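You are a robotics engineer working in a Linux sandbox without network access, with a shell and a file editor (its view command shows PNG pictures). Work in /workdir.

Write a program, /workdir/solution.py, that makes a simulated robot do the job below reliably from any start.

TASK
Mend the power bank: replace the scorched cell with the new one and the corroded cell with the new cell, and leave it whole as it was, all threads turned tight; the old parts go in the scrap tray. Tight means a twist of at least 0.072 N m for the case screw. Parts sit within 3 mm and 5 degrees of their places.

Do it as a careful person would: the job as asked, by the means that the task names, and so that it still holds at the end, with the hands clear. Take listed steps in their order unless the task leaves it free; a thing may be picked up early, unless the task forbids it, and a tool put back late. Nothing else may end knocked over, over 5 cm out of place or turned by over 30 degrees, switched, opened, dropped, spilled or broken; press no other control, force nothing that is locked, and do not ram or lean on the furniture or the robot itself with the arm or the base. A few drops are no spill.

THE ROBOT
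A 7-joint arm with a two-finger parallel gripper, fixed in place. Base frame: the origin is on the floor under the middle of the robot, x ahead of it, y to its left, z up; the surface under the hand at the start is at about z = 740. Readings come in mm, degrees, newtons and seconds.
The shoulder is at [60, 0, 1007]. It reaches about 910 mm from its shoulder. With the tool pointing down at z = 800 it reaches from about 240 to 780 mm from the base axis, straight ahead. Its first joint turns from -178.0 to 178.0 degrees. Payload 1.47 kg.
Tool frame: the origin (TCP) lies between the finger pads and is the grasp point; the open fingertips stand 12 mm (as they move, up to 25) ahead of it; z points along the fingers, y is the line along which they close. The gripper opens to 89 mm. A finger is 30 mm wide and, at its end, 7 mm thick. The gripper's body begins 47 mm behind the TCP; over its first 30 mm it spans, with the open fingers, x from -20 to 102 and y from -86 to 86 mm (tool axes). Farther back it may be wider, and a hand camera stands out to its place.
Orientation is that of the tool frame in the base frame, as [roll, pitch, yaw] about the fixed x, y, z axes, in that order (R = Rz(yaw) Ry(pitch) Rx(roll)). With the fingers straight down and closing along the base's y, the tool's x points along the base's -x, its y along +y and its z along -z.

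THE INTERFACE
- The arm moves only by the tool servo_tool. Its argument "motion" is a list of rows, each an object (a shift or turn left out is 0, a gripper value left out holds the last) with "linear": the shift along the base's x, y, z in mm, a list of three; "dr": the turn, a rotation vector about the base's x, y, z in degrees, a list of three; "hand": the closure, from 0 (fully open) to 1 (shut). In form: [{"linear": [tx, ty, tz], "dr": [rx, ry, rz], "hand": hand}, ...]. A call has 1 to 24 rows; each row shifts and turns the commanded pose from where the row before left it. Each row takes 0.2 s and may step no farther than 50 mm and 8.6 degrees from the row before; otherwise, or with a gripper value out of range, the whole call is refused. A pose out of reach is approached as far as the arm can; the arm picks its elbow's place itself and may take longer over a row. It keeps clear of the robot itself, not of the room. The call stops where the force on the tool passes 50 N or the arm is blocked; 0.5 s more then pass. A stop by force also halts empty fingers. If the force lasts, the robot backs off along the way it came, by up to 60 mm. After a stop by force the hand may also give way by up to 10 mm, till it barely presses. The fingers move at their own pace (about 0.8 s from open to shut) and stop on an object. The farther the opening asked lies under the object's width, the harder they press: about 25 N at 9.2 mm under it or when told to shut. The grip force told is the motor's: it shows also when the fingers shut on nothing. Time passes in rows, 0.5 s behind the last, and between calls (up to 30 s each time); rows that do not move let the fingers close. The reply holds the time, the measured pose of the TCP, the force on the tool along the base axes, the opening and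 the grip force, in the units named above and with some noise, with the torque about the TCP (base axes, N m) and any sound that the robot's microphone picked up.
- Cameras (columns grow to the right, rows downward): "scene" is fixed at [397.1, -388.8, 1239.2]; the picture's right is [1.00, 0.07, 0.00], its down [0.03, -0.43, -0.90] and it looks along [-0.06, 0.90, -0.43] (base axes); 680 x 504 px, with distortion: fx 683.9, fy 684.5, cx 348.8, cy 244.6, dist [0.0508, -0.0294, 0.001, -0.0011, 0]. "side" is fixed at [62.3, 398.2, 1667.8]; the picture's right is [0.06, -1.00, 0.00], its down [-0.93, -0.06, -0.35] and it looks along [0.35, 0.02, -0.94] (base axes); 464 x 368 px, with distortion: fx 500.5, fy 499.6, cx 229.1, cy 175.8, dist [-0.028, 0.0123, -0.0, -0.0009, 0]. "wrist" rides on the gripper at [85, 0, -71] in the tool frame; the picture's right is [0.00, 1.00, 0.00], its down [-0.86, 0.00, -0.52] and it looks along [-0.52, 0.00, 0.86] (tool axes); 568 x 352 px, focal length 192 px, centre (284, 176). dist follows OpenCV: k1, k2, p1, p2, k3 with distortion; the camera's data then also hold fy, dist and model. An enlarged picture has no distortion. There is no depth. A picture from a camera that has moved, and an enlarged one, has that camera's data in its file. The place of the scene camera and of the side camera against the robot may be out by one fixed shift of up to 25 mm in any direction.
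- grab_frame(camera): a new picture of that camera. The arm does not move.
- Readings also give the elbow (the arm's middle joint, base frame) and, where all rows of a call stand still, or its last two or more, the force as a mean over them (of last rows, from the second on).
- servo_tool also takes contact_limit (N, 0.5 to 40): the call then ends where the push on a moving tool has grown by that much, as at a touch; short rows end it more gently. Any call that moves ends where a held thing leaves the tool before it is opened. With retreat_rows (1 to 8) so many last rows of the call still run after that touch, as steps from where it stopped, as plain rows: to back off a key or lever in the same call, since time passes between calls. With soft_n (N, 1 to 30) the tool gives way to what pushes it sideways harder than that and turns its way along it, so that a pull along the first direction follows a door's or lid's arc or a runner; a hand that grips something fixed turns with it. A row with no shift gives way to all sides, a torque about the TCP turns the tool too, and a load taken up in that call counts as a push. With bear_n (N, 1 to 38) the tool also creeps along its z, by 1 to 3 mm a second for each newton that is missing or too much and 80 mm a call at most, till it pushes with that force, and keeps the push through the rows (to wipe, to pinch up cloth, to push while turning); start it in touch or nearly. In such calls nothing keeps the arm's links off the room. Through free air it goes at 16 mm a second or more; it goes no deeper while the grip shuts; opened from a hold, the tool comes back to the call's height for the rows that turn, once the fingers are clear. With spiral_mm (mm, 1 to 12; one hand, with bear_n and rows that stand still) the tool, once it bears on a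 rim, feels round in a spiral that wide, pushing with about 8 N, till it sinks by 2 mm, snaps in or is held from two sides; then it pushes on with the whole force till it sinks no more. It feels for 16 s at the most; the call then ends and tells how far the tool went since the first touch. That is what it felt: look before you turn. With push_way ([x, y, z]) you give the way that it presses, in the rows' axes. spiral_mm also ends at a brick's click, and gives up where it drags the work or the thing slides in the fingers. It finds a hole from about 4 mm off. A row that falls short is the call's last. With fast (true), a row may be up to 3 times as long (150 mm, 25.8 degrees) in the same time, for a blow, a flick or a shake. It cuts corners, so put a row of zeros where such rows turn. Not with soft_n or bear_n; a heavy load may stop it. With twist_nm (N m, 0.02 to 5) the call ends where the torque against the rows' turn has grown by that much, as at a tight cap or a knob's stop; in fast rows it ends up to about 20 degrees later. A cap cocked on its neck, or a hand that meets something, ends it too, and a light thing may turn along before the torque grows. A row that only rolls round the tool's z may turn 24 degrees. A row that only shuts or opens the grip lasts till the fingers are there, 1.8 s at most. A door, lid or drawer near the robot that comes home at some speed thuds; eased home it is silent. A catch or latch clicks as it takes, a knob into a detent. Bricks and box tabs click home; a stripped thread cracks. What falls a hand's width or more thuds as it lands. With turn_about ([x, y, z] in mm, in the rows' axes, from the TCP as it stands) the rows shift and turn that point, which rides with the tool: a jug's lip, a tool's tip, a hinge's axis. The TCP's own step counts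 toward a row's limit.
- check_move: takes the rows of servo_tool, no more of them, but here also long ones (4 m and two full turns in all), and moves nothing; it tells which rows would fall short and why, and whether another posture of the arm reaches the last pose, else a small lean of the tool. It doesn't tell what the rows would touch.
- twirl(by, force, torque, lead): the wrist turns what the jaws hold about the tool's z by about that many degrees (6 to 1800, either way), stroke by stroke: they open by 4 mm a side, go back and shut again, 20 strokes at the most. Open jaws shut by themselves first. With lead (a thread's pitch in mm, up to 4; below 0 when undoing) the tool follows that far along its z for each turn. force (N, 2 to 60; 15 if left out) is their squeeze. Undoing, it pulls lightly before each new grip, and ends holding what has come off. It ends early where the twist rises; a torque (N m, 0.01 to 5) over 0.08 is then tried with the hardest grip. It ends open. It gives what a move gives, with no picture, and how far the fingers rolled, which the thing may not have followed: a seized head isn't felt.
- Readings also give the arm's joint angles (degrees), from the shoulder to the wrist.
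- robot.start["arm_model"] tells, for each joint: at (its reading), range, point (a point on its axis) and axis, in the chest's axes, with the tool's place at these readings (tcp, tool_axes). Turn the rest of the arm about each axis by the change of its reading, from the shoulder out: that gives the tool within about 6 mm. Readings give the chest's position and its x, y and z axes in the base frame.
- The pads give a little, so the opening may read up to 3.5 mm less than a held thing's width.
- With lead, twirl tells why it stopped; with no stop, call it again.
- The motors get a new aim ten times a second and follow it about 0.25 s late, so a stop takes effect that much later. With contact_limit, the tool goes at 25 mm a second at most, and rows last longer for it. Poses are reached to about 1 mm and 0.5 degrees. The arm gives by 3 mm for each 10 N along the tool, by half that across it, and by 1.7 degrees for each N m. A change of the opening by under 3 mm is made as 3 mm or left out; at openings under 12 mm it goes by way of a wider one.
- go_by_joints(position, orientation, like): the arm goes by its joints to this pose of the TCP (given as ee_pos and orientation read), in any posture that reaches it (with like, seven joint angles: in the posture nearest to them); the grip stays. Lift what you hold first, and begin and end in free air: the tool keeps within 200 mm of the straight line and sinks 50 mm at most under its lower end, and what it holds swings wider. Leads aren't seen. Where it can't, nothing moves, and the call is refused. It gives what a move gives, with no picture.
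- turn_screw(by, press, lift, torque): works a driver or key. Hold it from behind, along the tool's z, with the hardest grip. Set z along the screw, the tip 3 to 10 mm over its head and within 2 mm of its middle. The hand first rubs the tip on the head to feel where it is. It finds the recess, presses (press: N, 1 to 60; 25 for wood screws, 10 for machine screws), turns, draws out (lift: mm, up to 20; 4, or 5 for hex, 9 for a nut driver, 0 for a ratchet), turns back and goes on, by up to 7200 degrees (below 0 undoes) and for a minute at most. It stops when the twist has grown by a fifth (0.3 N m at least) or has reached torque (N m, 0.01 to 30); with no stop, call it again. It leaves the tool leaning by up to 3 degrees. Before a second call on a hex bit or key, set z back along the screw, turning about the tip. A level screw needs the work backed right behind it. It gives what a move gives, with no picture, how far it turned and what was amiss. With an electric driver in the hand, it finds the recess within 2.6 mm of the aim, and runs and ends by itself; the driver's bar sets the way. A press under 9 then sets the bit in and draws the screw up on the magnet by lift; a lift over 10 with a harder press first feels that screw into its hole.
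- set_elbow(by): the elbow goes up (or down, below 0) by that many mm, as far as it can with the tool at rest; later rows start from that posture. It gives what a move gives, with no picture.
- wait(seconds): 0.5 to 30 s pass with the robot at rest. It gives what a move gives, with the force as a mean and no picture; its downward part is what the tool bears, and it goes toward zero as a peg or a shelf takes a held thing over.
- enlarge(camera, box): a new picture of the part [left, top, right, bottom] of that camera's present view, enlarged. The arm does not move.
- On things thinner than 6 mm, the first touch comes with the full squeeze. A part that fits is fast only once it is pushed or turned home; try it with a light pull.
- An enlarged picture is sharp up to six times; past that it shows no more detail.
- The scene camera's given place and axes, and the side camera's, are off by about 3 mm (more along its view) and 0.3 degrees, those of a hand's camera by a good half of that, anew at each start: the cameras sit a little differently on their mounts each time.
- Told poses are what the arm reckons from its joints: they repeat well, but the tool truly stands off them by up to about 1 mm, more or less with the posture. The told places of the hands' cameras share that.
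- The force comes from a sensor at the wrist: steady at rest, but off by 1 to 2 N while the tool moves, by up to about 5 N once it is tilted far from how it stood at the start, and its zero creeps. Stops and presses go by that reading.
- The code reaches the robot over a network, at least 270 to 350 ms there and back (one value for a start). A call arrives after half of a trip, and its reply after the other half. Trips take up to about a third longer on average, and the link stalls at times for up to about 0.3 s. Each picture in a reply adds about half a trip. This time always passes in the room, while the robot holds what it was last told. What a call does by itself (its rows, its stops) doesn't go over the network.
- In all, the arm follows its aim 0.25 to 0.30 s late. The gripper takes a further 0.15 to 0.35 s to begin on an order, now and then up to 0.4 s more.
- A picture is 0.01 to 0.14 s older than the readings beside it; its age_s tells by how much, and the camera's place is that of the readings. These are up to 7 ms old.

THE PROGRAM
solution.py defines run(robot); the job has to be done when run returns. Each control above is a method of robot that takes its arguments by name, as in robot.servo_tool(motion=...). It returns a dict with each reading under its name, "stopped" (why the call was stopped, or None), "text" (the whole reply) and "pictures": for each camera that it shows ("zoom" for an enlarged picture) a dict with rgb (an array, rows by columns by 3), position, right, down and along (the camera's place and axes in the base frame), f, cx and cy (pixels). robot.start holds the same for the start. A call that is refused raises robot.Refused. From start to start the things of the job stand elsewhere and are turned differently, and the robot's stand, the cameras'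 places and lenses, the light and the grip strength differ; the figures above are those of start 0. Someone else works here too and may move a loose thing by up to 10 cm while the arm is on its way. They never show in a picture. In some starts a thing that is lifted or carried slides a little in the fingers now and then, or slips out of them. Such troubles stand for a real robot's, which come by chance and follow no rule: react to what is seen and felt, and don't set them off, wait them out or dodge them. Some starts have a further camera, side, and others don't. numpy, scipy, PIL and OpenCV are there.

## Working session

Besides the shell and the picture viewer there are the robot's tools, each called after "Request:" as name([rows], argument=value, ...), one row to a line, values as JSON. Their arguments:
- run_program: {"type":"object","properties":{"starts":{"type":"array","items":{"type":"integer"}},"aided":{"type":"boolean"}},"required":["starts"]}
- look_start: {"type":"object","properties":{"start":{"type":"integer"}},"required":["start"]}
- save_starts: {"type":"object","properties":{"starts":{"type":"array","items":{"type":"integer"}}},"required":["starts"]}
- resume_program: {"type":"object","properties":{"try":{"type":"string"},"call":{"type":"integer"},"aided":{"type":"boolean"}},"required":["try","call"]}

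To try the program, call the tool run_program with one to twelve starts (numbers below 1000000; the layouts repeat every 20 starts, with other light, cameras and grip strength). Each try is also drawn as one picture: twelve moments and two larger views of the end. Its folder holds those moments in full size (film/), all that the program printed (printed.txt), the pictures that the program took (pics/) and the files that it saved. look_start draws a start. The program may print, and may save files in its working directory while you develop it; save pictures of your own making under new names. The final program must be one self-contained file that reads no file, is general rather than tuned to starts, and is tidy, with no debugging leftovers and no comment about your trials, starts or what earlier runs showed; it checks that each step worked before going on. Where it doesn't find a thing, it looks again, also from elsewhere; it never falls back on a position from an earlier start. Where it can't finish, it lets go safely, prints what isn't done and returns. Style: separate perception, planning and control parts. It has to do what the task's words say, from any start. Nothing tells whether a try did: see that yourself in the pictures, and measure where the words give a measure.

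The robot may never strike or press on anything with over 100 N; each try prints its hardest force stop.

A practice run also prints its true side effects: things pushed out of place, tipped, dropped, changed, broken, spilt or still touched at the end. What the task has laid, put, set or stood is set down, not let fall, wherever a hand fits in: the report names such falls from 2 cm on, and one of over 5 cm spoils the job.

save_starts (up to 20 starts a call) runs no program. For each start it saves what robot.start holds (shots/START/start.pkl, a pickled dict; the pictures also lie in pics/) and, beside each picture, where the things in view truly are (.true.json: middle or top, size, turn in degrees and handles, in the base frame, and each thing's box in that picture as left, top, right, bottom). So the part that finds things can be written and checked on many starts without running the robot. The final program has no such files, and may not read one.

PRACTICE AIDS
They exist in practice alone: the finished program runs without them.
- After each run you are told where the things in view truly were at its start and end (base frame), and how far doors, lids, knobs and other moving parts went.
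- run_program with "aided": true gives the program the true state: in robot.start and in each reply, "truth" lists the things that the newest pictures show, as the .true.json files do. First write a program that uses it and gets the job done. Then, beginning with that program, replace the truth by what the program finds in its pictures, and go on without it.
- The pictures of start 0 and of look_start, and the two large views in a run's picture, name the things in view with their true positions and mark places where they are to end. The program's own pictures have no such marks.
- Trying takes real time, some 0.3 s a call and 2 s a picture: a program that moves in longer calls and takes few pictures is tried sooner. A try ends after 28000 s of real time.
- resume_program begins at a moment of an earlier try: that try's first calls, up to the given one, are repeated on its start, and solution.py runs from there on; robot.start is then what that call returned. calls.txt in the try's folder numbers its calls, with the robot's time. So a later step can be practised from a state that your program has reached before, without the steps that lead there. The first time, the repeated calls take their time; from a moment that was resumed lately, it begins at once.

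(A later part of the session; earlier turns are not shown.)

```bash
cd /workdir && cat src/c_finders.py
```

```text
# ======================================================================================================================
# Perception: the bench
# ======================================================================================================================

LEVEL = 0.02  # sigma of what a thing's support does not let change


def fixture_candidates(views):
    """Places that look like the blue fixture in far pictures, the likeliest first."""
    places = [place for view in views for place in search(
        [view], (*SHOULDER[:2], TABLE + 18), 800, 'blue', *slab(FIXTURE_HALF, 40), 6.0, range(0, 180, 15), 2)]
    backed = [(sum(s for s, other in places if length(other.p - pose.p) < 70) + score, pose) for score, pose in places]
    chosen = []
    for score, pose in sorted(backed, key=lambda place: -place[0]):
        if score > 0.2 and all(length(other.p - pose.p) > 100 for other in chosen):
            chosen.append(pose)
    return chosen


def fixture_outline(eye):
    return rectangle((0, 0, FIXTURE_TOP), FIXTURE_HALF, 'blue', 2, 3).facing(eye, False)


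def closed_bank(frame):
    return [Box.upright(frame, np.add(COVER_HALF, 1.5), COVER_TOP + 1, FIXTURE_TOP - 5)]


def find_fixture(view, near):
    """The bank's frame from a picture taken above it, with y away from the robot, or None."""
    (score, pose), = search([view], (*near[:2], TABLE + FIXTURE_TOP), 200, 'blue', *slab(FIXTURE_HALF, 12, (78, 22)))
    if score < 0.4:
        return None
    frame = pose.at_height(TABLE).along(bearing(pose.p - SHOULDER) - 90)
    frame, share = fit_pose([view], frame, fixture_outline, (9, 9, LEVEL, LEVEL, LEVEL, 5), (8, 5, 4),
                            boxes=closed_bank(frame))
    return Pose.level(frame.p, frame.yaw) if share > 0.5 else None


def table_white(view, frame):
    """The colour of the bare table round the fixture."""
    points = frame(rectangle((0, 0, 0), np.add(FIXTURE_HALF, 45), 'any', step=4).points)
    return np.median(view.colours(view.project(points[view.shows(points)]), view.raw), axis=0)


def bare_table(view, frame, radius=380, step=5.0):
    """Points on the table round the frame, and for each the distance to the nearest place that is not bare."""
    points, rgb, seen = view.from_above(frame.p, radius, step)
    light = rgb.mean(-1)
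    bare = seen & (light > 0.62) & (np.ptp(rgb, axis=-1) < 0.13 * light)
    return points, step * cv2.distanceTransform(np.pad(bare, 1).astype('uint8'), cv2.DIST_L2, 5)[1:-1, 1:-1]


def calibrate(views, cameras, frame, height_sigma):
    """Fits the hand camera's mount, the fixture and the case together, to pictures from several sides.

    Returns the mount's error, the fixture's frame, the case's frame and the share of edges met.
    """
    outlines = [fixture_outline(frame.inv()(camera.p)) for camera in cameras]
    top = Cover.outline(None)

    def frames(x):
        fixture = frame.nudged(x[6:9], (0, 0, x[9]))
        return fixture, fixture.nudged((x[10], x[11], 0), (0, 0, x[12]))

    def place(x):
        fixture, case = frames(x)
        placed = []
        for view, camera, outline in zip(views, cameras, outlines):
            camera = camera.nudged(x[:3], x[3:6])
            placed += [(view, camera, fixture, outline, closed_bank(case)), (view, camera, case.raised(DECK), top, ())]
        return placed

    x, share = fit(place, (2, 2, 2, 0.6, 0.3, 0.3, 4, 4, height_sigma, 1, 1, 1, 0.5), (6, 4, 2, 1, 0.6))
    return (x[:6], *frames(x), share)


def standoff_outline(eye):
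    return joined(circle((x, 0, STANDOFF_TOP), STANDOFF_RADIUS, 'yellow').facing(eye, False)
                  + circle((x, 0, STANDOFF_TOP), 2.3, 'dark', 16)
                  + flanks((x, 0, POST_TOP + 3), 12, STANDOFF_RADIUS, eye, 'yellow', 1.5) for x in SCREWS)


def find_case(view, near):
    """The open case's frame by its two brass standoffs, or None."""
    case, share = fit_pose([view], near, standoff_outline, (1, 1, LEVEL, LEVEL, LEVEL, 0.5), (2.5, 1.5, 1, 0.6))
    return Pose.level(case.p, case.yaw) if share > 0.4 else None


def spot_holder(view, frame):
    """Roughly where the block with the new cells is, by the yellow cap of the screwdriver in it, or None."""
    (score, pose), = search([view], frame((0, 0, DRIVER_LENGTH - 7)), 380, 'yellow', *slab((14, 14), 16), 4.0, [0])
    return Pose(pose.p, frame.R).at_height(frame.p[2]) if score > 0.4 else None


def find_holder(view, near):
    """The block's frame from a picture taken above it, turned as nearly as can be like near, or None."""
    def outline(eye):
        return rectangle((0, 0, HOLDER_TOP), HOLDER_HALF, 'dark', 2, 3).facing(eye, False)

    (_, pose), = search([view], near((0, 0, HOLDER_TOP)), 55, 'dark', *slab(HOLDER_HALF, 6, (54, 44)))
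    pose, share = fit_pose([view], pose.at_height(near.p[2]), outline, (5, 5, LEVEL, LEVEL, LEVEL, 3), (6, 4, 2, 1))
    return Pose.level(pose.p, pose.yaw).along(near.yaw) if share > 0.7 else None


def find_tray(view, near, radius):
    """The red tray's frame, at near or within radius of it and turned as nearly as can be like it, or None."""
    def outline(eye):
        return rectangle((0, 0, TRAY_TOP), TRAY_HALF, 'red', 12, 3).facing(eye, False)

    (score, spot), = search([view], near((0, 0, 0.8 * TRAY_TOP)), radius, 'red', *slab(TRAY_HALF, 15), 3.0)
    fits = [fit_pose([view], guess, outline, (8, 8, LEVEL, LEVEL, LEVEL, 6), (10, 7, 4, 2))
            for guess in (near, spot.at_height(near.p[2]))]
    pose, share = max(fits, key=lambda fit: fit[1])
    return Pose.level(pose.p, pose.yaw).along(near.yaw) if score > 0.2 and share > 0.7 else None


def find_cap(view, near, yaw):
    """The middle of the screwdriver's cap from above, turned so that y crosses its flats, near to this yaw."""
    points, rgb, seen = view.from_above(near, 32, 0.25)
    count, labels, stats, _ = cv2.connectedComponentsWithStats(((evidence(rgb, 'yellow') > 0.5) & seen).astype('uint8'))
    if count < 2 or not 700 < stats[1:, cv2.CC_STAT_AREA].max() * 0.25 ** 2 < 1400:
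        return None
    cap = points[labels == 1 + stats[1:, cv2.CC_STAT_AREA].argmax()]
    across = min(yaw + np.arange(-45, 45), key=lambda a: np.ptp(cap @ turn([0, 0, a])[:, 1]))
    local = cap @ turn([0, 0, across])
    return Pose.level(turn([0, 0, across]) @ (local.min(0) + local.max(0)) / 2, across)


def find_tip(view, near):
    """The held screwdriver's tip, seen against something light, at the z of near. Both are in the tool's frame."""
    axis = np.arange(-16, 16, 0.1)
    points = np.stack(np.meshgrid(axis, axis, [0.0]), -1)[:, :, 0] + near
    light = view.colours(view.project(view.tool(points))).mean(-1)
    dark = (light < 0.55 * np.percentile(light, 80)) & view.shows(view.tool(points.reshape(-1, 3))).reshape(light.shape)
    count, labels, stats, _ = cv2.connectedComponentsWithStats(dark.astype('uint8'))
    blades = [points[labels == k] for k in range(1, count)
              if stats[k, cv2.CC_STAT_AREA] > 800 and 45 < stats[k, cv2.CC_STAT_HEIGHT] < 95 and k not in labels[:, -1]]
    if not blades:
        return None
    blade = min(blades, key=lambda blade: abs(blade[:, 1].mean() - near[1]))
    end = blade[:, 0].max()
    return np.array([end - 0.8, blade[blade[:, 0] > end - 5, 1].mean(), near[2]])


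# ======================================================================================================================
# Perception: the loose parts
# ======================================================================================================================

CELL_COLOURS = {'good': 'navy', 'scorched': 'brown', 'corroded': 'teal'}


class Part:
    """A loose part: its shape, its looks and where it is thought to be.

    Its colour shows at its marks and not at its blanks. rested is where it was last picked up or put down,
    and hunted the pose at which it was last seen from four sides.
    """

    half = height = colour = marks = blanks = None
    reaches = (4.0, 2.5, 1.5, 1.0, 0.7)

    def __init__(self, name, pose):
        self.name, self.pose, self.rested, self.hunted, self.lost = name, pose, pose, None, False

    def boxes(self, pose):
        return [Box.upright(pose, self.half, self.height)]

    def skin(self, pose, step=1e3):
        return np.vstack([box.skin(step) for box in self.boxes(pose)])

    @property
    def middle(self):
        return self.pose((0, 0, self.height / 2))

    def sits_at(self, place):
        return length(self.pose.p - place.p) < 2 and self.pose.stands(3)

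    def patches(self, eye):
        return self.marks

    def shown(self, view, pose, boxes, colour):
        """From 0 to 1: how much of a colour a picture shows on it at this pose."""
        points = pose(self.patches(pose.inv()(view.camera.p)))
        points = points[view.shows(points, boxes)]
        return float(evidence(view.colours(view.project(points)), colour).mean()) if len(points) else 0.0

    def looks_right(self, view, pose, boxes):
        return self.shown(view, pose, boxes, self.colour) > 0.25

    def spots(self, views, near, bench, radius, step):
        """Where it seems to be by its colour, in pictures from several sides: (score, pose), the likeliest first."""
        def borne(pose):
            skin = self.skin(pose, 10)
            return skin[:, 2].min() < TABLE + 12 or min(box.distance(skin).min() for box in boxes) < 8

        boxes = bench.boxes(self)
        alike = [box for other in bench.parts if other is not self and self.colour in (other.colour, 'dull')
                 for box in other.boxes(other.pose)]
        cloud = Cloud(views, near, radius, step, self.colour, boxes + bench.backdrop(), alike)
        spots = cloud.match(self.marks, self.blanks, self.skin(Pose()))
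        return sorted(((score - 0.3 * (not borne(pose)), pose) for score, pose in spots), key=lambda spot: -spot[0])

    def attitudes(self, pose):
        """Poses that its colour alone does not tell from this one."""
        middle = self.marks.mean(0)
        return [Pose.pointing(pose(middle), pose.R[:, 0]).nudged((0, 0, 0), (roll, 0, 0)).nudged(-middle)
                for roll in (0, 12, -12, 25, -25, 40, -40, 60, -60, 90, -90)]


class Cover(Part):
    half, height, colour = COVER_HALF, COVER_HEIGHT, 'black'
    marks = np.array([(s * PORT + x, 0, COVER_HEIGHT) for s in (-1, 1) for x in (-3, 0, 3)])

    def boxes(self, pose):
        heads = [Box.upright(pose.nudged((x, 0, 0)), (HEAD_WIDTH / 2,) * 2, COVER_HEIGHT + HEAD_HEIGHT + THREAD)
                 for x in SCREWS]
        return super().boxes(pose) + heads

    def spots(self, views, near, bench, radius, step):
        """It is as grey as the table, so it is only known standing, by the two ports in its top."""
        def pattern(x, y):
            beyond = np.maximum(np.abs(np.abs(x) - PORT) - PORT_HALF[0], np.abs(y) - PORT_HALF[1])
            return 1.0 * (beyond < -0.5) - ((beyond > 3) & (np.abs(x) < 50) & (np.abs(y) < 12))

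        top = (*near[:2], bench.fixture.p[2] + COVER_HEIGHT)
        fits = [fit_pose(views, pose.raised(-COVER_HEIGHT), self.outline, (3, 3, LEVEL, LEVEL, LEVEL, 3), self.reaches)
                for _, pose in search(views, top, radius, 'black', pattern, 52, step / 2, count=6)]
        return sorted(((share, pose) for pose, share in fits), key=lambda spot: -spot[0])

    @staticmethod
    def outline(eye):
        ports = joined(rectangle((s * PORT, 0, COVER_HEIGHT), PORT_HALF, 'dark', 0.8, 1) for s in (-1, 1))
        return ports + rectangle((0, 0, COVER_HEIGHT), COVER_HALF, 'any', 5, 3)


class Board(Part):
    half, height, colour = BOARD_HALF, BOARD_HEIGHT, 'green'
    marks = np.array(list(product(range(-63, 64, 6), (-9.5, 9.5), [BOARD_THICKNESS])))
    blanks = rectangle((0, 0, BOARD_THICKNESS), np.add(BOARD_HALF, 7), 'any', step=12).points

    @staticmethod
    def outline(eye):
        edge = rectangle((0, 0, BOARD_THICKNESS), BOARD_HALF, 'green', 1.5, 3)
        near = ((edge.outward * (eye - edge.points)).sum(1) > 0)[:, None]
        holes = joined(circle((x, 0, BOARD_THICKNESS), BOARD_HOLE, np.negative(CUES['green']), 16) for x in SCREWS)
        outline = Outline(edge.points - near * BOARD_THICKNESS * UP, *edge.parts()[1:]) + holes.facing(eye)
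        for x, half in ((-PORT, (PORT_WIDTH / 2, 4)), (0, (COIL_WIDTH / 2,) * 2), (PORT, (PORT_WIDTH / 2, 4))):
            outline = outline[~Box.upright(Pose((x, 0, 0)), half, BOARD_HEIGHT).hides(eye, outline.points)]
        return outline


class Rod(Part):
    """A part that is round about its z."""

    def attitudes(self, pose):
        middle = self.marks.mean(0)
        return [Pose.rod(pose(middle), way * pose.R[:, 2]).nudged(shift * UP - middle)
                for way, shift in ((1, 0), (-1, 0), (1, 6), (1, -6))]


class Cell(Rod):
    """A cell, with z towards its plus end. The old ones are dull, and take on the colour of what is round them."""

    half, height = (CELL_RADIUS, CELL_RADIUS), CELL_LENGTH
    marks = rings(4.5, np.linspace(6, CELL_LENGTH - 6, 10))
    blanks = np.vstack([rings(14, (12, 32, 52), 6), rings(3, (-6, CELL_LENGTH + 6))])

    def __init__(self, name, pose):
        super().__init__(name, pose)
        self.colour = 'navy'

    def looks_right(self, view, pose, boxes):
        return self.colour == 'dull' or super().looks_right(view, pose, boxes)

    @staticmethod
    def outline(eye):
        outline = flanks((0, 0, 2), CELL_SHOULDER - 4, CELL_RADIUS, eye, 'any', 1.5)
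        for z, way in ((CELL_SHOULDER, 1), (CELL_HEM, -1)):
            rim = circle((0, 0, z), CELL_RADIUS, 'any', 40)
            outline += rim if way * (eye[2] - z) > 0 else rim.facing(eye)
        return outline

    def patches(self, eye, heights=range(4, 62, 2), step=15):
        ways = [turn([0, 0, angle]) @ unit(eye * [1, 1, 0]) for angle in range(-60, 61, step)]
        return np.array([CELL_RADIUS * way + z * UP for z in heights for way in ways])

    def polarity(self, view, pose, boxes):
        """Above 0 if the print lies as it should: the plus sign and the text's start, not their mirror images."""
        heights = np.concatenate([np.arange(56.5, 60.5, 0.5), np.arange(10.5, 14.5, 0.5)])
        contrast, seen = [], True
        for zs in (heights, CELL_HEM + CELL_SHOULDER - heights):
            points = pose(self.patches(pose.inv()(view.camera.p), zs, 3))
            red = view.colours(view.project(points))[:, 0].reshape(len(zs), -1)
            contrast.append(np.maximum(red - gaussian_filter1d(red, 8, axis=1), 0))
            seen = seen & view.shows(points, boxes).reshape(red.shape)
        return float(np.mean((contrast[0] - contrast[1]) * seen))


class Driver(Rod):
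    """The screwdriver, in a frame at its tip with z up its shank and y across two flats of its handle."""

    half, height, colour = (SHANK_RADIUS, SHANK_RADIUS), DRIVER_LENGTH, 'yellow'
    reaches = (8.0, 6.0, 4.0, 2.5, 1.6)
    marks = rings(7, (COLLAR - 8, COLLAR - 4, CAP + 2, CAP + 5))
    blanks = np.vstack([rings(25, (COLLAR - 6, CAP + 3), 6), rings(4, (SHANK_LENGTH - 12, 70, DRIVER_LENGTH + 10))])

    def boxes(self, pose):
        return [Box.upright(pose, self.half, SHANK_LENGTH),
                Box.upright(pose, (HANDLE_WIDTH / 2,) * 2, DRIVER_LENGTH, SHANK_LENGTH)]

    @staticmethod
    def outline(eye):
        across = 0.5 * unit(np.cross(UP, eye))
        outline = (segment(-across, across, -UP, 'dark', 0.08) + flanks((0, 0, 4), 24, SHANK_RADIUS, eye, 'any', 1.5)
                   + flanks((0, 0, CAP - 18), 18, HANDLE_WIDTH / 2 + 0.4, eye, 'any', 1.5))
        for z, radius, way in ((COLLAR, COLLAR_RADIUS, UP), (CAP, HANDLE_WIDTH / 2 + 0.4, -UP)):
            seam = circle((0, 0, z), radius, 'any', 48).facing(eye)
            outline += Outline(seam.points, seam.tangents, way, 'yellow')
        return outline

    def looks_right(self, view, pose, boxes):
        return True

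    def attitudes(self, pose):
        """Standing, it hides its collar: so it may also stand or lean under the yellow that was found."""
        ways = [UP] + [turn([0, 0, yaw]) @ turn([15, 0, 0]) @ UP for yaw in range(0, 360, 60)]
        cap = max(pose([(0, 0, COLLAR - 6), (0, 0, CAP + 3)]), key=lambda end: end[2])
        standing = [Pose.rod(cap, way).nudged((0, 0, -CAP)).at_height(TABLE) for way in ways]
        return super().attitudes(pose) + standing


class Bench:
    """What is known of the things on the table."""

    def __init__(self, fixture):
        self.fixture = self.case = fixture
        self.holder = self.tray = self.table = None
        self.parts = []

    def add(self, part):
        self.parts.append(part)
        return part

    def socket(self, x):
        return self.case.nudged((x, 0, SOCKET_FLOOR))

    def boxes(self, without=None):
        boxes = [Box.upright(self.fixture, FIXTURE_HALF, FIXTURE_TOP), Box.upright(self.case, CASE_HALF, DECK),
                 Box.upright(self.holder, HOLDER_HALF, HOLDER_TOP), Box.upright(self.tray, TRAY_HALF, TRAY_FLOOR)]
        for frame, (a, _) in ((self.fixture, FIXTURE_HALF), (self.holder, HOLDER_HALF)):
            boxes.append(Box.upright(frame, (a + LUG[0], LUG[1]), LUG[2]))
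        for s, x in zip((-1, 1), SCREWS):
            post, (a, b) = self.case.nudged((x, 0, 0)), TRAY_HALF
            boxes += [Box.upright(post, POST_HALF, POST_TOP), Box.upright(post, (STANDOFF_RADIUS,) * 2, STANDOFF_TOP),
                      Box.upright(self.tray.nudged((s * (a - 2), 0, 0)), (2, b), TRAY_TOP),
                      Box.upright(self.tray.nudged((0, s * (b - 2), 0)), (a, 2), TRAY_TOP)]
        return boxes + [box for part in self.parts if part is not without for box in part.boxes(part.pose)]

    def backdrop(self):
        """Steps that cover the leaflet, which leans back behind the fixture and beside the tray."""
        tray = self.fixture.inv()(self.tray.p)
        left = tray[0] + 150 if tray[1] > 40 else -450
        return [Box(self.fixture, (left, 110 + 22 * k, 0), (450, 400, 53 * (k + 1))) for k in range(5)]

    def on_table(self, pose):
        return pose.stands() and abs(pose.p[2] - self.fixture.p[2]) < 3

    def in_tray(self, part):
        x, y, z = self.tray.inv()(part.middle)
        return abs(x) < TRAY_HALF[0] - 5 and abs(y) < TRAY_HALF[1] - 5 and z < TRAY_FLOOR + part.height / 2 + 3


def cell_kinds(view, bench):
    """What stands in each socket, seen from the side: 'good', 'scorched', 'corroded' or None."""
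    deck, kinds = [Box.upright(bench.case, CASE_HALF, DECK + 4)], []
    for x in SOCKETS:
        shares = {kind: Cell(kind, None).shown(view, bench.socket(x), deck, CELL_COLOURS[kind]) for kind in CELL_COLOURS}
        kind = max(shares, key=shares.get)
        kinds.append(kind if shares[kind] > 0.25 else None)
    return kinds


def find_resting(views, part, near, boxes):
    """The pose of a part that rests about at near, or None."""
    spin = LEVEL if isinstance(part, Cell) and near.tilt < 45 else 3
    pose, share = fit_pose(views, near, part.outline, (4, 4, LEVEL, LEVEL, LEVEL, spin), part.reaches,
                           Pose(near((0, 0, part.height / 2))), boxes)
    fits = share > (0.82 if len(views) == 1 else 0.74)
    return pose if fits and any(part.looks_right(view, pose, boxes) for view in views) else None


def find_fallen(views, part, near, bench):
    """The pose of a part that lies in any way near a point, from close pictures of several sides, or None."""
    boxes, middle = bench.boxes(part), part.marks.mean(0)
    score, rough = part.spots(views, near, bench, 90, 2.0)[0]
    sigma = (3, 3, 3, 5, 5, LEVEL if isinstance(part, Rod) else 5)
    fits = [fit_pose(views, guess, part.outline, sigma, part.reaches, guess.nudged(middle), boxes)
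            for guess in part.attitudes(rough)]
    pose, share = max(fits, key=lambda fit: fit[1])
    if score < 0.4 or share < 0.65:
        return None
    if not isinstance(part, Rod):
        pose = pose.along(part.pose.yaw)
    if isinstance(part, Cell) and sum(part.polarity(view, pose, boxes) for view in views) < 0:
        pose = pose.nudged((0, 0, CELL_HEM + CELL_SHOULDER), (180, 0, 0))
    if bench.on_table(pose):
        flat = Pose.level(pose.p, bench.fixture.yaw if isinstance(part, Rod) else pose.yaw)
        return find_resting(views, part, flat.at_height(bench.fixture.p[2]), boxes) or pose
    return pose


def find_held(view, part, held, boxes):
    """A held part's pose in the tool's frame, or None. From held it may have slid down and swung between the pads."""
    pads, fits = view.tool.nudged((0, 0, 12)), []
    for drop, swing in product((0, 5, 10, 15, 20), (0, 7, -7, 15, -15)):
        guess = (view.tool * held).swung(swing * pads.R[:, 1], pads.p).raised(-drop)
        pose, share = fit_pose([view], guess, part.outline, (1.5, 0.2, 3, 0.2, 2, 0.2), part.reaches, pads, boxes)
        if share > 0.75 and part.looks_right(view, pose, boxes):
            fits.append((share - 0.001 * drop - 0.002 * abs(swing), view.tool.inv() * pose))
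    return max(fits, key=lambda fit: fit[0])[1] if fits else None
```

```bash
cd /workdir && cat src/d_planning.py src/e_control.py
```

```text
# ======================================================================================================================
# Planning: reach and routes
# ======================================================================================================================

def wrist_after(wrist, start, goal):
    """The last joint's angle once the tool has gone from start to goal the way round that keeps it nearest 0."""
    swing = wrap(bearing(goal.p - SHOULDER) - bearing(start.p - SHOULDER))
    return wrap(wrist + swing - (goal.yaw - start.yaw))


def route(start, goal, wrist, step, angle=8.0):
    """Poses on the straight line to goal, no more than step and angle apart, and the last joint's angle at the end."""
    end = wrist_after(wrist, start, goal)
    spin = wrist + wrap(bearing(goal.p - SHOULDER) - bearing(start.p - SHOULDER)) - end
    lean = turn_of(turn([0, 0, -spin]) @ goal.R @ start.R.T)
    way = goal.p - start.p
    n = int(np.ceil(max(1, length(way) / step, (abs(spin) + length(lean)) / angle)))
    return [Pose(start.p + t * way, turn([0, 0, t * spin]) @ turn(t * lean) @ start.R)
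            for t in np.arange(1, n + 1) / n], end


def camera_over(point, yaw, z):
    """The upright tool pose at height z that has its camera straight over the point."""
    return Pose.down((*point[:2], z), yaw).nudged((-CAMERA.p[0], 0, 0))


def within(point, radius):
    """The point, drawn in to this distance from the shoulder's axis."""
    out = (point - SHOULDER) * [1, 1, 0]
    return point - unit(out) * max(0.0, length(out) - radius)


def stretch(tool):
    """How far the wrist is from the shoulder."""
    axis = tool.R[:, 2]
    out = tool.p - WRIST_BEHIND * axis - SHOULDER
    return length(out - WRIST_ASIDE * unit(out - (out @ axis) * axis))


def wrist_out(tool):
    """The level way from the shoulder's axis to the wrist."""
    return (tool.p - WRIST_BEHIND * tool.R[:, 2] - SHOULDER) * [1, 1, 0]


def reachable(tool):
    return stretch(tool) < STRETCH and length(wrist_out(tool)) > WRIST_NEAREST


def pushed_out(tool):
    """The pose, shifted away from the robot till the wrist keeps clear of its body."""
    return tool.shifted(unit(wrist_out(tool)) * max(0, WRIST_NEAREST - length(wrist_out(tool))))


def drawn_in(tool):
    """The pose, shifted towards the robot till the arm reaches it."""
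    while stretch(tool) >= STRETCH and length((tool.p - SHOULDER)[:2]) > 300:
        tool = tool.shifted(-3 * unit((tool.p - SHOULDER) * [1, 1, 0]))
    return tool


def circle_round(point, terrain):
    """Four tool poses at one height from which the camera sees a point on the table from four sides."""
    poses = [Pose.down((*point[:2], TABLE + 160), terrain.frame.yaw + yaw).nudged((45, 0, 0))
             for yaw in range(180, 540, 30)]
    poses = [pose.shifted(unit((pose.p - SHOULDER) * [1, 1, 0]) * max(0, 270 - length((pose.p - SHOULDER)[:2])))
             for pose in poses]
    lift = max(0, *(20 - terrain.clearance(pose, hand_points(WIDEST)) for pose in poses))
    return [drawn_in(pose.raised(lift)) for pose in poses[::3]]


class Terrain:
    """The height of what stands on the table, widened by a margin, on a grid of 1 mm in the fixture's frame."""

    SIZE = 1100

    def __init__(self, bench, without=None, margin=2):
        self.frame = bench.fixture
        heights = np.zeros((self.SIZE, self.SIZE), np.float32)
        blocks = [self.frame.inv()(box.skin()) for box in bench.boxes(without) + bench.backdrop()]
        for corners in sorted(blocks, key=lambda corners: corners[:, 2].max()):
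            cv2.fillConvexPoly(heights, cv2.convexHull(self.squares(corners)), float(corners[:, 2].max()))
        self.heights = cv2.dilate(heights, cv2.getStructuringElement(cv2.MORPH_ELLIPSE, (2 * margin + 1,) * 2))
        self.cell_axes = np.vstack([part.pose(np.outer(np.linspace(0, CELL_SHOULDER, 32), UP))
                                    for part in bench.parts if isinstance(part, Cell) and part is not without])

    def squares(self, points):
        return np.clip(np.round(points[:, :2]) + self.SIZE // 2, 0, self.SIZE - 1).astype(np.int32)

    def clearance(self, pose, points):
        """How far these points, given in the pose's frame, can go straight down."""
        points = (self.frame.inv() * pose)(points)
        column, row = self.squares(points).T
        return float((points[:, 2] - self.heights[row, column]).min())

    def pinches(self, tool, width):
        """Whether the pads, shut to this width, would also catch one of the other cells."""
        x, y, z = np.abs(tool.nudged((0, 0, 7)).inv()(self.cell_axes)).T
        return bool(np.any((x < 18.8) & (np.abs(y - width / 2) < CELL_RADIUS + 1) & (z < 18)))


def detours(frame, start, goal):
    """Ways from start to goal, as lists of stops: straight, and round the front of the fixture."""
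    across, front = frame.R[:, 0], -frame.R[:, 1]
    past = np.clip(frame.inv()(goal.p)[0], -115, 115) - frame.inv()(start.p)[0]
    for out, back in product((0, 35, 70), repeat=2):
        yield start.shifted(out * front), goal.shifted(back * front), goal
        if out and not back:
            yield start.shifted(out * front), start.shifted(out * front + past * across), goal


def low_route(terrain, points, start, goal, wrist, margin):
    """Poses that take the points just clear over the terrain to above goal: up, across and down, each only once."""
    options = []
    for stops in detours(terrain.frame, start, goal):
        poses, angle = [start], wrist
        for stop in stops:
            leg, angle = route(poses[-1], stop, angle, 4, 2)
            poses += map(pushed_out, leg)
        floor = np.array([pose.p[2] - terrain.clearance(pose, points) + margin for pose in poses])
        floor[[0, -1]] = np.maximum(floor[[0, -1]], (start.p[2], goal.p[2]))
        hill = maximum_filter1d(np.minimum(np.maximum.accumulate(floor), np.maximum.accumulate(floor[::-1])[::-1]), 5)
        index = np.arange(len(hill))
        poses = [pose.at_height(z) for pose, z in zip(poses, (hill - 8.0 * np.abs(index[:, None] - index)).max(1))]
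        cost = sum(300 + (pose(points[::7])[:, 2].min() - terrain.frame.p[2]) ** 2
                   + 1e5 * (stretch(pose) > STRETCH) for pose in poses)
        options.append((cost, poses, poses[-1].at_height(floor[-1])))
    _, poses, end = min(options, key=lambda option: option[0])
    rows = route(start, poses[0], wrist, 8)[0] + poses[:1]
    for pose, following in zip(poses[1:], poses[2:]):
        if not following.near(rows[-1], 16, 6):
            rows.append(pose)
    return rows + poses[-1:] + route(poses[-1], end, 0, 8)[0]


# ======================================================================================================================
# Planning: holds and places
# ======================================================================================================================

APPROACH = 35.0  # the last stretch to a hold, along the fingers


class Hold:
    """A way to hold a part: the tool's pose in the part's frame, the width there and the opening to come with."""

    def __init__(self, tool, width, room=12.0):
        self.tool, self.width, self.opening = tool, width, width + room


def from_above(point, yaw, lean=0.0, depth=12.0):
    """The tool with the point between its pads, depth ahead of the TCP, leaned round the line that they close along."""
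    return Pose.down(point, yaw).nudged((0, 0, 0), (0, lean, 0)).nudged((0, 0, -depth))


def from_aside(z, lean, reach):
    """The tool leaned against a rod's axis, with the end of its fingers reach beyond that axis at z."""
    corner = (15 * np.sign(round(np.sin(np.radians(2 * lean)), 3)), 0, finger_tip(24))
    return from_above((np.sign(lean) * reach, 0, z), 0, lean, 0).nudged(np.negative(corner))


def holds(part):
    """The ways to hold a part for putting it in, the best first."""
    leans = (0, 4, -4, 8, -8, 14, -14, 22, -22)
    if isinstance(part, Cover):
        return [Hold(from_above((0, 0, 43), yaw), 2 * COVER_HALF[1], 14) for yaw in (180, 0)]
    if isinstance(part, Board):
        return [Hold(from_above((0, 0, 16.3), yaw), COIL_WIDTH) for yaw in (180, 0)]
    if isinstance(part, Driver):
        return [Hold(from_above((0, 0, 70), 0, lean), HANDLE_WIDTH, 20) for lean in leans]
    return [Hold(from_above((0, 0, z), 180, lean), 2 * CELL_RADIUS) for lean in leans for z in (48, 56)]


def any_holds(part):
    """All ways to hold a part, also those for one that has fallen over or lies close to something."""
    slants = [way * lean for lean in (45, 60, 30, 75, 90) for way in (-1, 1)]
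    if isinstance(part, Board):
        return holds(part) + [Hold(from_above((x, y, 18.5 + lean / 4), yaw, lean), PORT_WIDTH, 8)
                              for lean, y, x, yaw in product((0, 15), (0, 7, -7), (-PORT, PORT), (90, -90))]
    if isinstance(part, Driver):
        grips = ((72, 12, HANDLE_WIDTH, 20), *((z, 6, HANDLE_WIDTH, 8) for z in (72, 86, 56)),
                 (20, 3, 2 * SHANK_RADIUS, 9))
        return holds(part) + [Hold(from_aside(z, lean, reach), width, room)
                              for z, reach, width, room in grips for lean in slants]
    if isinstance(part, Cell):
        middle, tip = CELL_LENGTH / 2, finger_tip(CELL_LENGTH)
        sides = [Hold(from_aside(middle + end * z, wrap(lean + 90 - 90 * end), reach), 2 * CELL_RADIUS, room)
                 for z, reach, room in ((15.5, 5.8, 12), (15.5, 5.8, 6), (0, 2.2, 6), (30, 5.8, 6))
                 for end in (1, -1) for lean in slants]
        ends = [Hold(Pose((0, 0, middle), turn([way, 0, 0])).nudged((x, 0, reach - tip), (0, 0, skew)),
                     CELL_LENGTH, room)
                for reach, room, skew in ((5.5, 12, 0), (2.2, 6, 0), (2.2, 8, 8), (2.2, 8, -8))
                for x in (0, 12, -12) for way in (90, -90)]
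        return holds(part) + sides + ends
    return holds(part)


def spins(part, pose):
    """The poses that are the same as this one for the part; the screwdriver in its hole is gripped by its flats."""
    step = 360 if not isinstance(part, Rod) else 90 if isinstance(part, Driver) and part.pose is not part.hunted else 15
    return [pose.nudged((0, 0, 0), (0, 0, angle))
            for angle in sorted(wrap(np.arange(0, 360, step)), key=lambda a: (a % 90 > 0, abs(a)))]


def is_free(tool, hold, terrain):
    """Whether the hand can come to this pose, grip there and leave."""
    wrist = wrap(bearing(tool.p - SHOULDER) - tool.yaw)
    return (tool.R[2, 2] < -0.45 and abs(wrist) < 155 and reachable(tool) and reachable(tool.raised(45))
            and all(terrain.clearance(tool.nudged((0, 0, -back)), hand_points(hold.opening)) > 0.8
                    for back in (0, 15, APPROACH))
            and not terrain.pinches(tool, hold.width))


def free_pose(part, hold, places, terrain, failed=()):
    """The part's pose, at one of the places, that this hold gets at most uprightly, or None.

    It keeps away from the grips that have failed.
    """
    poses = [pose for place in places for pose in spins(part, place)]
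    for pose in sorted(poses, key=lambda pose: round((pose * hold.tool).tilt / 12)):
        if is_free(pose * hold.tool, hold, terrain) and not any(tool.near(pose * hold.tool, 8, 10) for tool in failed):
            return pose
    return None


def choose_hold(part, choice, places, terrain, failed):
    """The hold that is free both where the part is and at one of the places: (hold, the part's pose, place) or None."""
    def awkwardness(plan):
        hold, start, end = plan
        narrow, spun = hold.opening < hold.width + 10, not start.near(part.pose, 1, 3)
        return max(10, (start * hold.tool).tilt, (end * hold.tool).tilt) + 20 * narrow + 3 * spun

    plans = [(hold, start, end) for hold in choice
             if (start := free_pose(part, hold, [part.pose], terrain, failed))
             and (end := free_pose(part, hold, places, terrain))]
    return min(plans, key=awkwardness, default=None)


def table_places(bench, part, half, aside=0.0, count=6):
    """Frames on the bare table for something of this half size, in line with the fixture, the best first.

    They lie away from the other things and, as far as there is room, at least aside from the fixture's middle.
    """
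    grid, bare = bench.table
    points, step = grid.reshape(-1, 3), length(grid[0, 1] - grid[0, 0])
    apart = np.min([box.distance(points) for box in bench.boxes(part)], axis=0).reshape(bare.shape)
    axis = np.arange(-20, 21) * step
    square = np.stack(np.meshgrid(axis, axis, [0.0]), -1)[:, :, 0] @ bench.fixture.R
    footprint = np.all(np.abs(square[..., :2]) <= half, axis=-1).astype('uint8')
    bare, apart = (cv2.erode(room.astype(np.float32), footprint).ravel() for room in (bare, apart))
    flat = bench.fixture.inv()(points)
    out, way = (np.linalg.norm((points - point)[:, :2], axis=1) for point in (SHOULDER, part.middle))
    merit = (np.minimum(bare, 28) + 0.5 * np.minimum(apart, 60) - 0.03 * way - 0.25 * np.maximum(out - 540, 0)
             - 0.1 * np.maximum(aside - np.abs(flat[:, 0]), 0) - 30 * (flat[:, 1] > 0))
    merit[(np.minimum(bare, apart) < 15) | (out < 240) | (out > 660)] = -np.inf
    places = []
    while len(places) < count and np.isfinite(merit.max()):
        places.append(bench.fixture.nudged(flat[merit.argmax()]))
        merit[np.linalg.norm(points - places[-1].p, axis=1) < 40] = -np.inf
    return places


def lying(part, frame, yaw):
    """A rod's pose when it lies with its middle over the frame's origin and points to yaw in that frame."""
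    radius = np.abs(part.skin(Pose())[:, 0]).max()
    return frame * Pose.rod((0, 0, radius), turn([0, 0, yaw])[:, 0]).nudged((0, 0, -part.height / 2))


def stopovers(bench, part, terrain):
    """Lists of places on the table from which a part is easier to take: standing, then lying handily."""
    if not isinstance(part, Driver):
        yield table_places(bench, part, np.maximum(part.half, 20))
    if isinstance(part, Rod):
        slanted = any_holds(part)[len(holds(part))]
        places = [lying(part, frame, yaw) for frame in table_places(bench, part, (40, 30))
                  for yaw in (0, 180, -45, -135, -90)]
        yield [place for place in places
               if any(is_free(pose * slanted.tool, slanted, terrain) for pose in spins(part, place)[:4])]


def tray_places(bench, cell):
    """Places for a cell in the tray, standing and lying, away from what is in it already."""
    spots = [bench.tray.nudged((x, y, TRAY_FLOOR))
             for x, y in ((-22, 0), (22, 0), (0, -18), (0, 18), *product((0, -38, 38), (-24, 24)))]
    places = ([Pose(spot.p, bench.fixture.R) for spot in spots]
              + [lying(cell, spot, yaw + way) for spot, yaw in zip(spots, (90, 90, 0, 0)) for way in (0, 180)])
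    others = [part.skin(part.pose, 8) for part in bench.parts if part is not cell and bench.in_tray(part)]
    return [place for place in places if all(
        np.linalg.norm((cell.skin(place, 8)[:, None] - other)[..., :2], axis=-1).min() > 15 for other in others)]


# ======================================================================================================================
# Control: the arm and its camera
# ======================================================================================================================

LOOKOUT = TABLE + 335  # TCP height at which the hand is over everything on the table
CLEAR = TABLE + 120    # height at which the empty hand passes over the parts and the screwdriver


class Arm:
    """Moves the tool. tool is its measured pose, aim the pose that its last order stands for."""

    def __init__(self, robot):
        self.robot = robot
        self.holding = None
        self.read(robot.start)
        self.forget_aim()

    def read(self, reply):
        self.tool = Pose(reply['ee_pos'], Rotation.from_euler('xyz', reply['orientation'], degrees=True).as_matrix())
        self.gap = reply['finger_gap']
        self.force = np.array(reply['contact_force'])
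        self.joints = reply['joint angles']
        self.wrist = self.joints[6]
        self.stopped = reply.get('stopped') or ''

    def call(self, name, **arguments):
        self.read(getattr(self.robot, name)(**arguments))
        if self.stopped:
            self.forget_aim()
        if self.holding and (self.gap < self.holding - 4 or 'left the tool' in self.stopped):
            self.holding = None
            raise Setback('it slipped out of the fingers')

    def forget_aim(self):
        self.aim, self.readings = self.tool, 1

    def learn_aim(self):
        """Averages the joints' sticking out of aim; in free air only."""
        if length(self.tool.p - self.aim.p) > 2.5:
            return self.forget_aim()
        self.readings = min(self.readings + 1, 4)
        self.aim = Pose(self.aim.p + (self.tool.p - self.aim.p) / self.readings,
                        turn(turn_of(self.tool.R @ self.aim.R.T) / self.readings) @ self.aim.R)

    def follow(self, poses, gap=None, **options):
        """Runs one row for each pose. Returns whether it got through."""
        for first in range(0, len(poses), 24):
            rows = []
            for pose in poses[first:first + 24]:
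                shift, spin = np.round(pose.p - self.aim.p, 1), np.round(turn_of(pose.R @ self.aim.R.T), 1)
                self.aim = Pose(self.aim.p + shift, turn(spin) @ self.aim.R)
                rows.append({'linear': shift.tolist(), 'dr': spin.tolist()})
            if gap is not None:
                rows[0]['hand'] = float(np.clip(1 - gap / WIDEST, 0, 1))
            self.call('servo_tool', motion=rows, **options)
            if self.stopped:
                return False
            if not self.tool.near(self.aim, 20, 15):
                self.forget_aim()
                raise Setback('the arm does not reach there')
        return True

    def travel(self, poses, gap=None, **options):
        """Follows the poses through free air."""
        if not self.follow(poses, gap, **options):
            raise Setback('the hand met something on its way')
        self.learn_aim()

    def move(self, *goals, step=35.0, gap=None, **options):
        """Goes through the goals in straight lines, in free air."""
        poses, wrist = [self.aim], self.wrist
        for goal in goals:
            more, wrist = route(poses[-1], goal, wrist, step)
            poses += more + [goal]
        self.travel(poses[1:], gap, **options)

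    def reach(self, *goals, **options):
        """Goes through the goals and checks that the tool has got to the last."""
        self.move(*goals, **options)
        if not self.tool.near(goals[-1], 3, 3):
            raise Setback('the arm does not reach there')

    def straighten(self):
        """Where the arm has wound itself up, takes it high over the bench and back to its plain posture."""
        heading = bearing(self.tool.p - SHOULDER)
        if max(abs(wrap(self.joints[0] - heading)), abs(self.joints[4])) > 60:
            home = SHOULDER + turn([0, 0, heading]) @ (400, 0, 95)
            self.move(drawn_in(Pose(within(self.aim.p, 480), self.aim.R).at_height(home[2])))
            with suppress(self.robot.Refused):
                self.call('go_by_joints', position=home.tolist(), orientation=[180, 0, heading],
                          like=[heading, -10, 0, 100, 0, 80, 0])
            self.forget_aim()

    def go(self, goal, gap=None, height=CLEAR):
        """Takes the empty hand up, across and down to goal."""
        start, hand = self.aim, hand_points(0)
        if length((goal.p - start.p)[:2]) < 8 and length(turn_of(goal.R @ start.R.T)) < 5:
            return self.move(drawn_in(goal), gap=gap)
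        below = max(pose.p[2] - pose(hand)[:, 2].min() for pose in (start, goal))
        top = max(height + below, min(goal.p[2], start.p[2]))
        if start.p[2] < top - 1:
            self.move(drawn_in(start.at_height(top)))
        self.straighten()
        self.move(drawn_in(goal.at_height(max(top, goal.p[2]))), drawn_in(goal), gap=gap)

    def rise(self, height, step=8.0):
        self.move(drawn_in(self.aim.raised(height)), step=step)

    def settle(self, goal, tolerance=0.3, tries=8):
        """Comes to rest at goal. The joints stick, so each new try begins with a short way up and out."""
        for k in range(tries):
            if length(self.tool.p - goal.p) < tolerance * (1 + k / tries):
                break
            self.move(goal.shifted(turn([0, 0, 137 * k]) @ (2.5, 0, 3 + k % 3)), goal)

    def feel(self, depth, step=0.6):
        """Goes slowly down by this depth or till something pushes back. Returns whether something did."""
        return not self.follow(route(self.aim, self.aim.raised(-depth), self.wrist, step)[0], contact_limit=2.5)

    def spiral(self, width):
        """Bears lightly on what is under the tool and feels round till it sinks in."""
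        self.call('servo_tool', motion=[{}] * 3, bear_n=5, spiral_mm=width, push_way=[0, 0, -1])
        self.forget_aim()

    def roll(self, angle, rise=0.0):
        """Turns the tool round its own axis, anticlockwise seen from above."""
        n = int(np.ceil(abs(angle) / 23.5))
        if not self.follow([self.aim.nudged((0, 0, -t * rise), (0, 0, -t * angle)) for t in np.arange(1, n + 1) / n]):
            raise Setback('the hand met something as it turned')

    def open(self, gap):
        self.holding = None
        self.call('servo_tool', motion=[{'hand': float(np.clip(1 - gap / WIDEST, 0, 1))}])

    def shut(self, width, tolerance=2.5):
        """Shuts the fingers on something of this width."""
        self.open(0)
        if abs(self.gap - width) > tolerance:
            raise Setback(f'the fingers shut to {self.gap:.0f} mm, not to {width:.0f}')

    def grasp(self, width):
        """Shuts the fingers on a part and watches it from then on."""
        self.shut(width, 2.5 + width / 20)
        self.holding = self.gap

    def rest(self):
        self.call('wait', seconds=0.5)


class Eyes:
    """Takes pictures with the hand camera and knows how its told place, its mount and its colours are off."""

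    SIZE, FOCAL = np.array([568.0, 352.0]), 192.0

    def __init__(self, arm):
        self.arm = arm
        self.errors, self.mount, self.white = [], np.zeros(6), None

    def view(self, picture):
        told, nominal = told_camera(picture), self.arm.tool * CAMERA
        self.errors.append([*(told.p - nominal.p), *turn_of(told.R @ nominal.R.T)])
        error = np.median(self.errors, axis=0)
        camera = Pose(told.p - error[:3], turn(-error[3:]) @ told.R)
        tool = camera * CAMERA.inv()
        return View(picture, camera.nudged(self.mount[:3], self.mount[3:]), self.white,
                    gripper_boxes(tool, self.arm.gap), tool)

    def wide(self):
        return self.view(self.arm.robot.grab_frame(camera='wrist')['pictures']['wrist'])

    def close(self, points, margin=8.0):
        """A picture enlarged to the points."""
        local = (self.arm.tool * CAMERA).inv()(points).reshape(-1, 3)
        depth = np.maximum(local[:, 2:], 20)
        low = self.SIZE / 2 + self.FOCAL * ((local[:, :2] - margin) / depth).min(0)
        high = self.SIZE / 2 + self.FOCAL * ((local[:, :2] + margin) / depth).max(0)
        half = self.SIZE / 2 * np.clip(((high - low) / self.SIZE).max(), 1 / 6, 1)
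        if half[0] > 0.45 * self.SIZE[0]:
            return self.wide()
        middle = np.clip((low + high) / 2, half, self.SIZE - half)
        reply = self.arm.robot.enlarge(camera='wrist', box=[*(middle - half).tolist(), *(middle + half).tolist()])
        return self.view(reply['pictures']['zoom'])

    def far(self):
        """New pictures of the fixed cameras."""
        robot = self.arm.robot
        pictures = [robot.grab_frame(camera=name)['pictures'][name]
                    for name in ('scene', 'side') if name in robot.start['pictures']]
        return [View(picture, told_camera(picture)) for picture in pictures]
```

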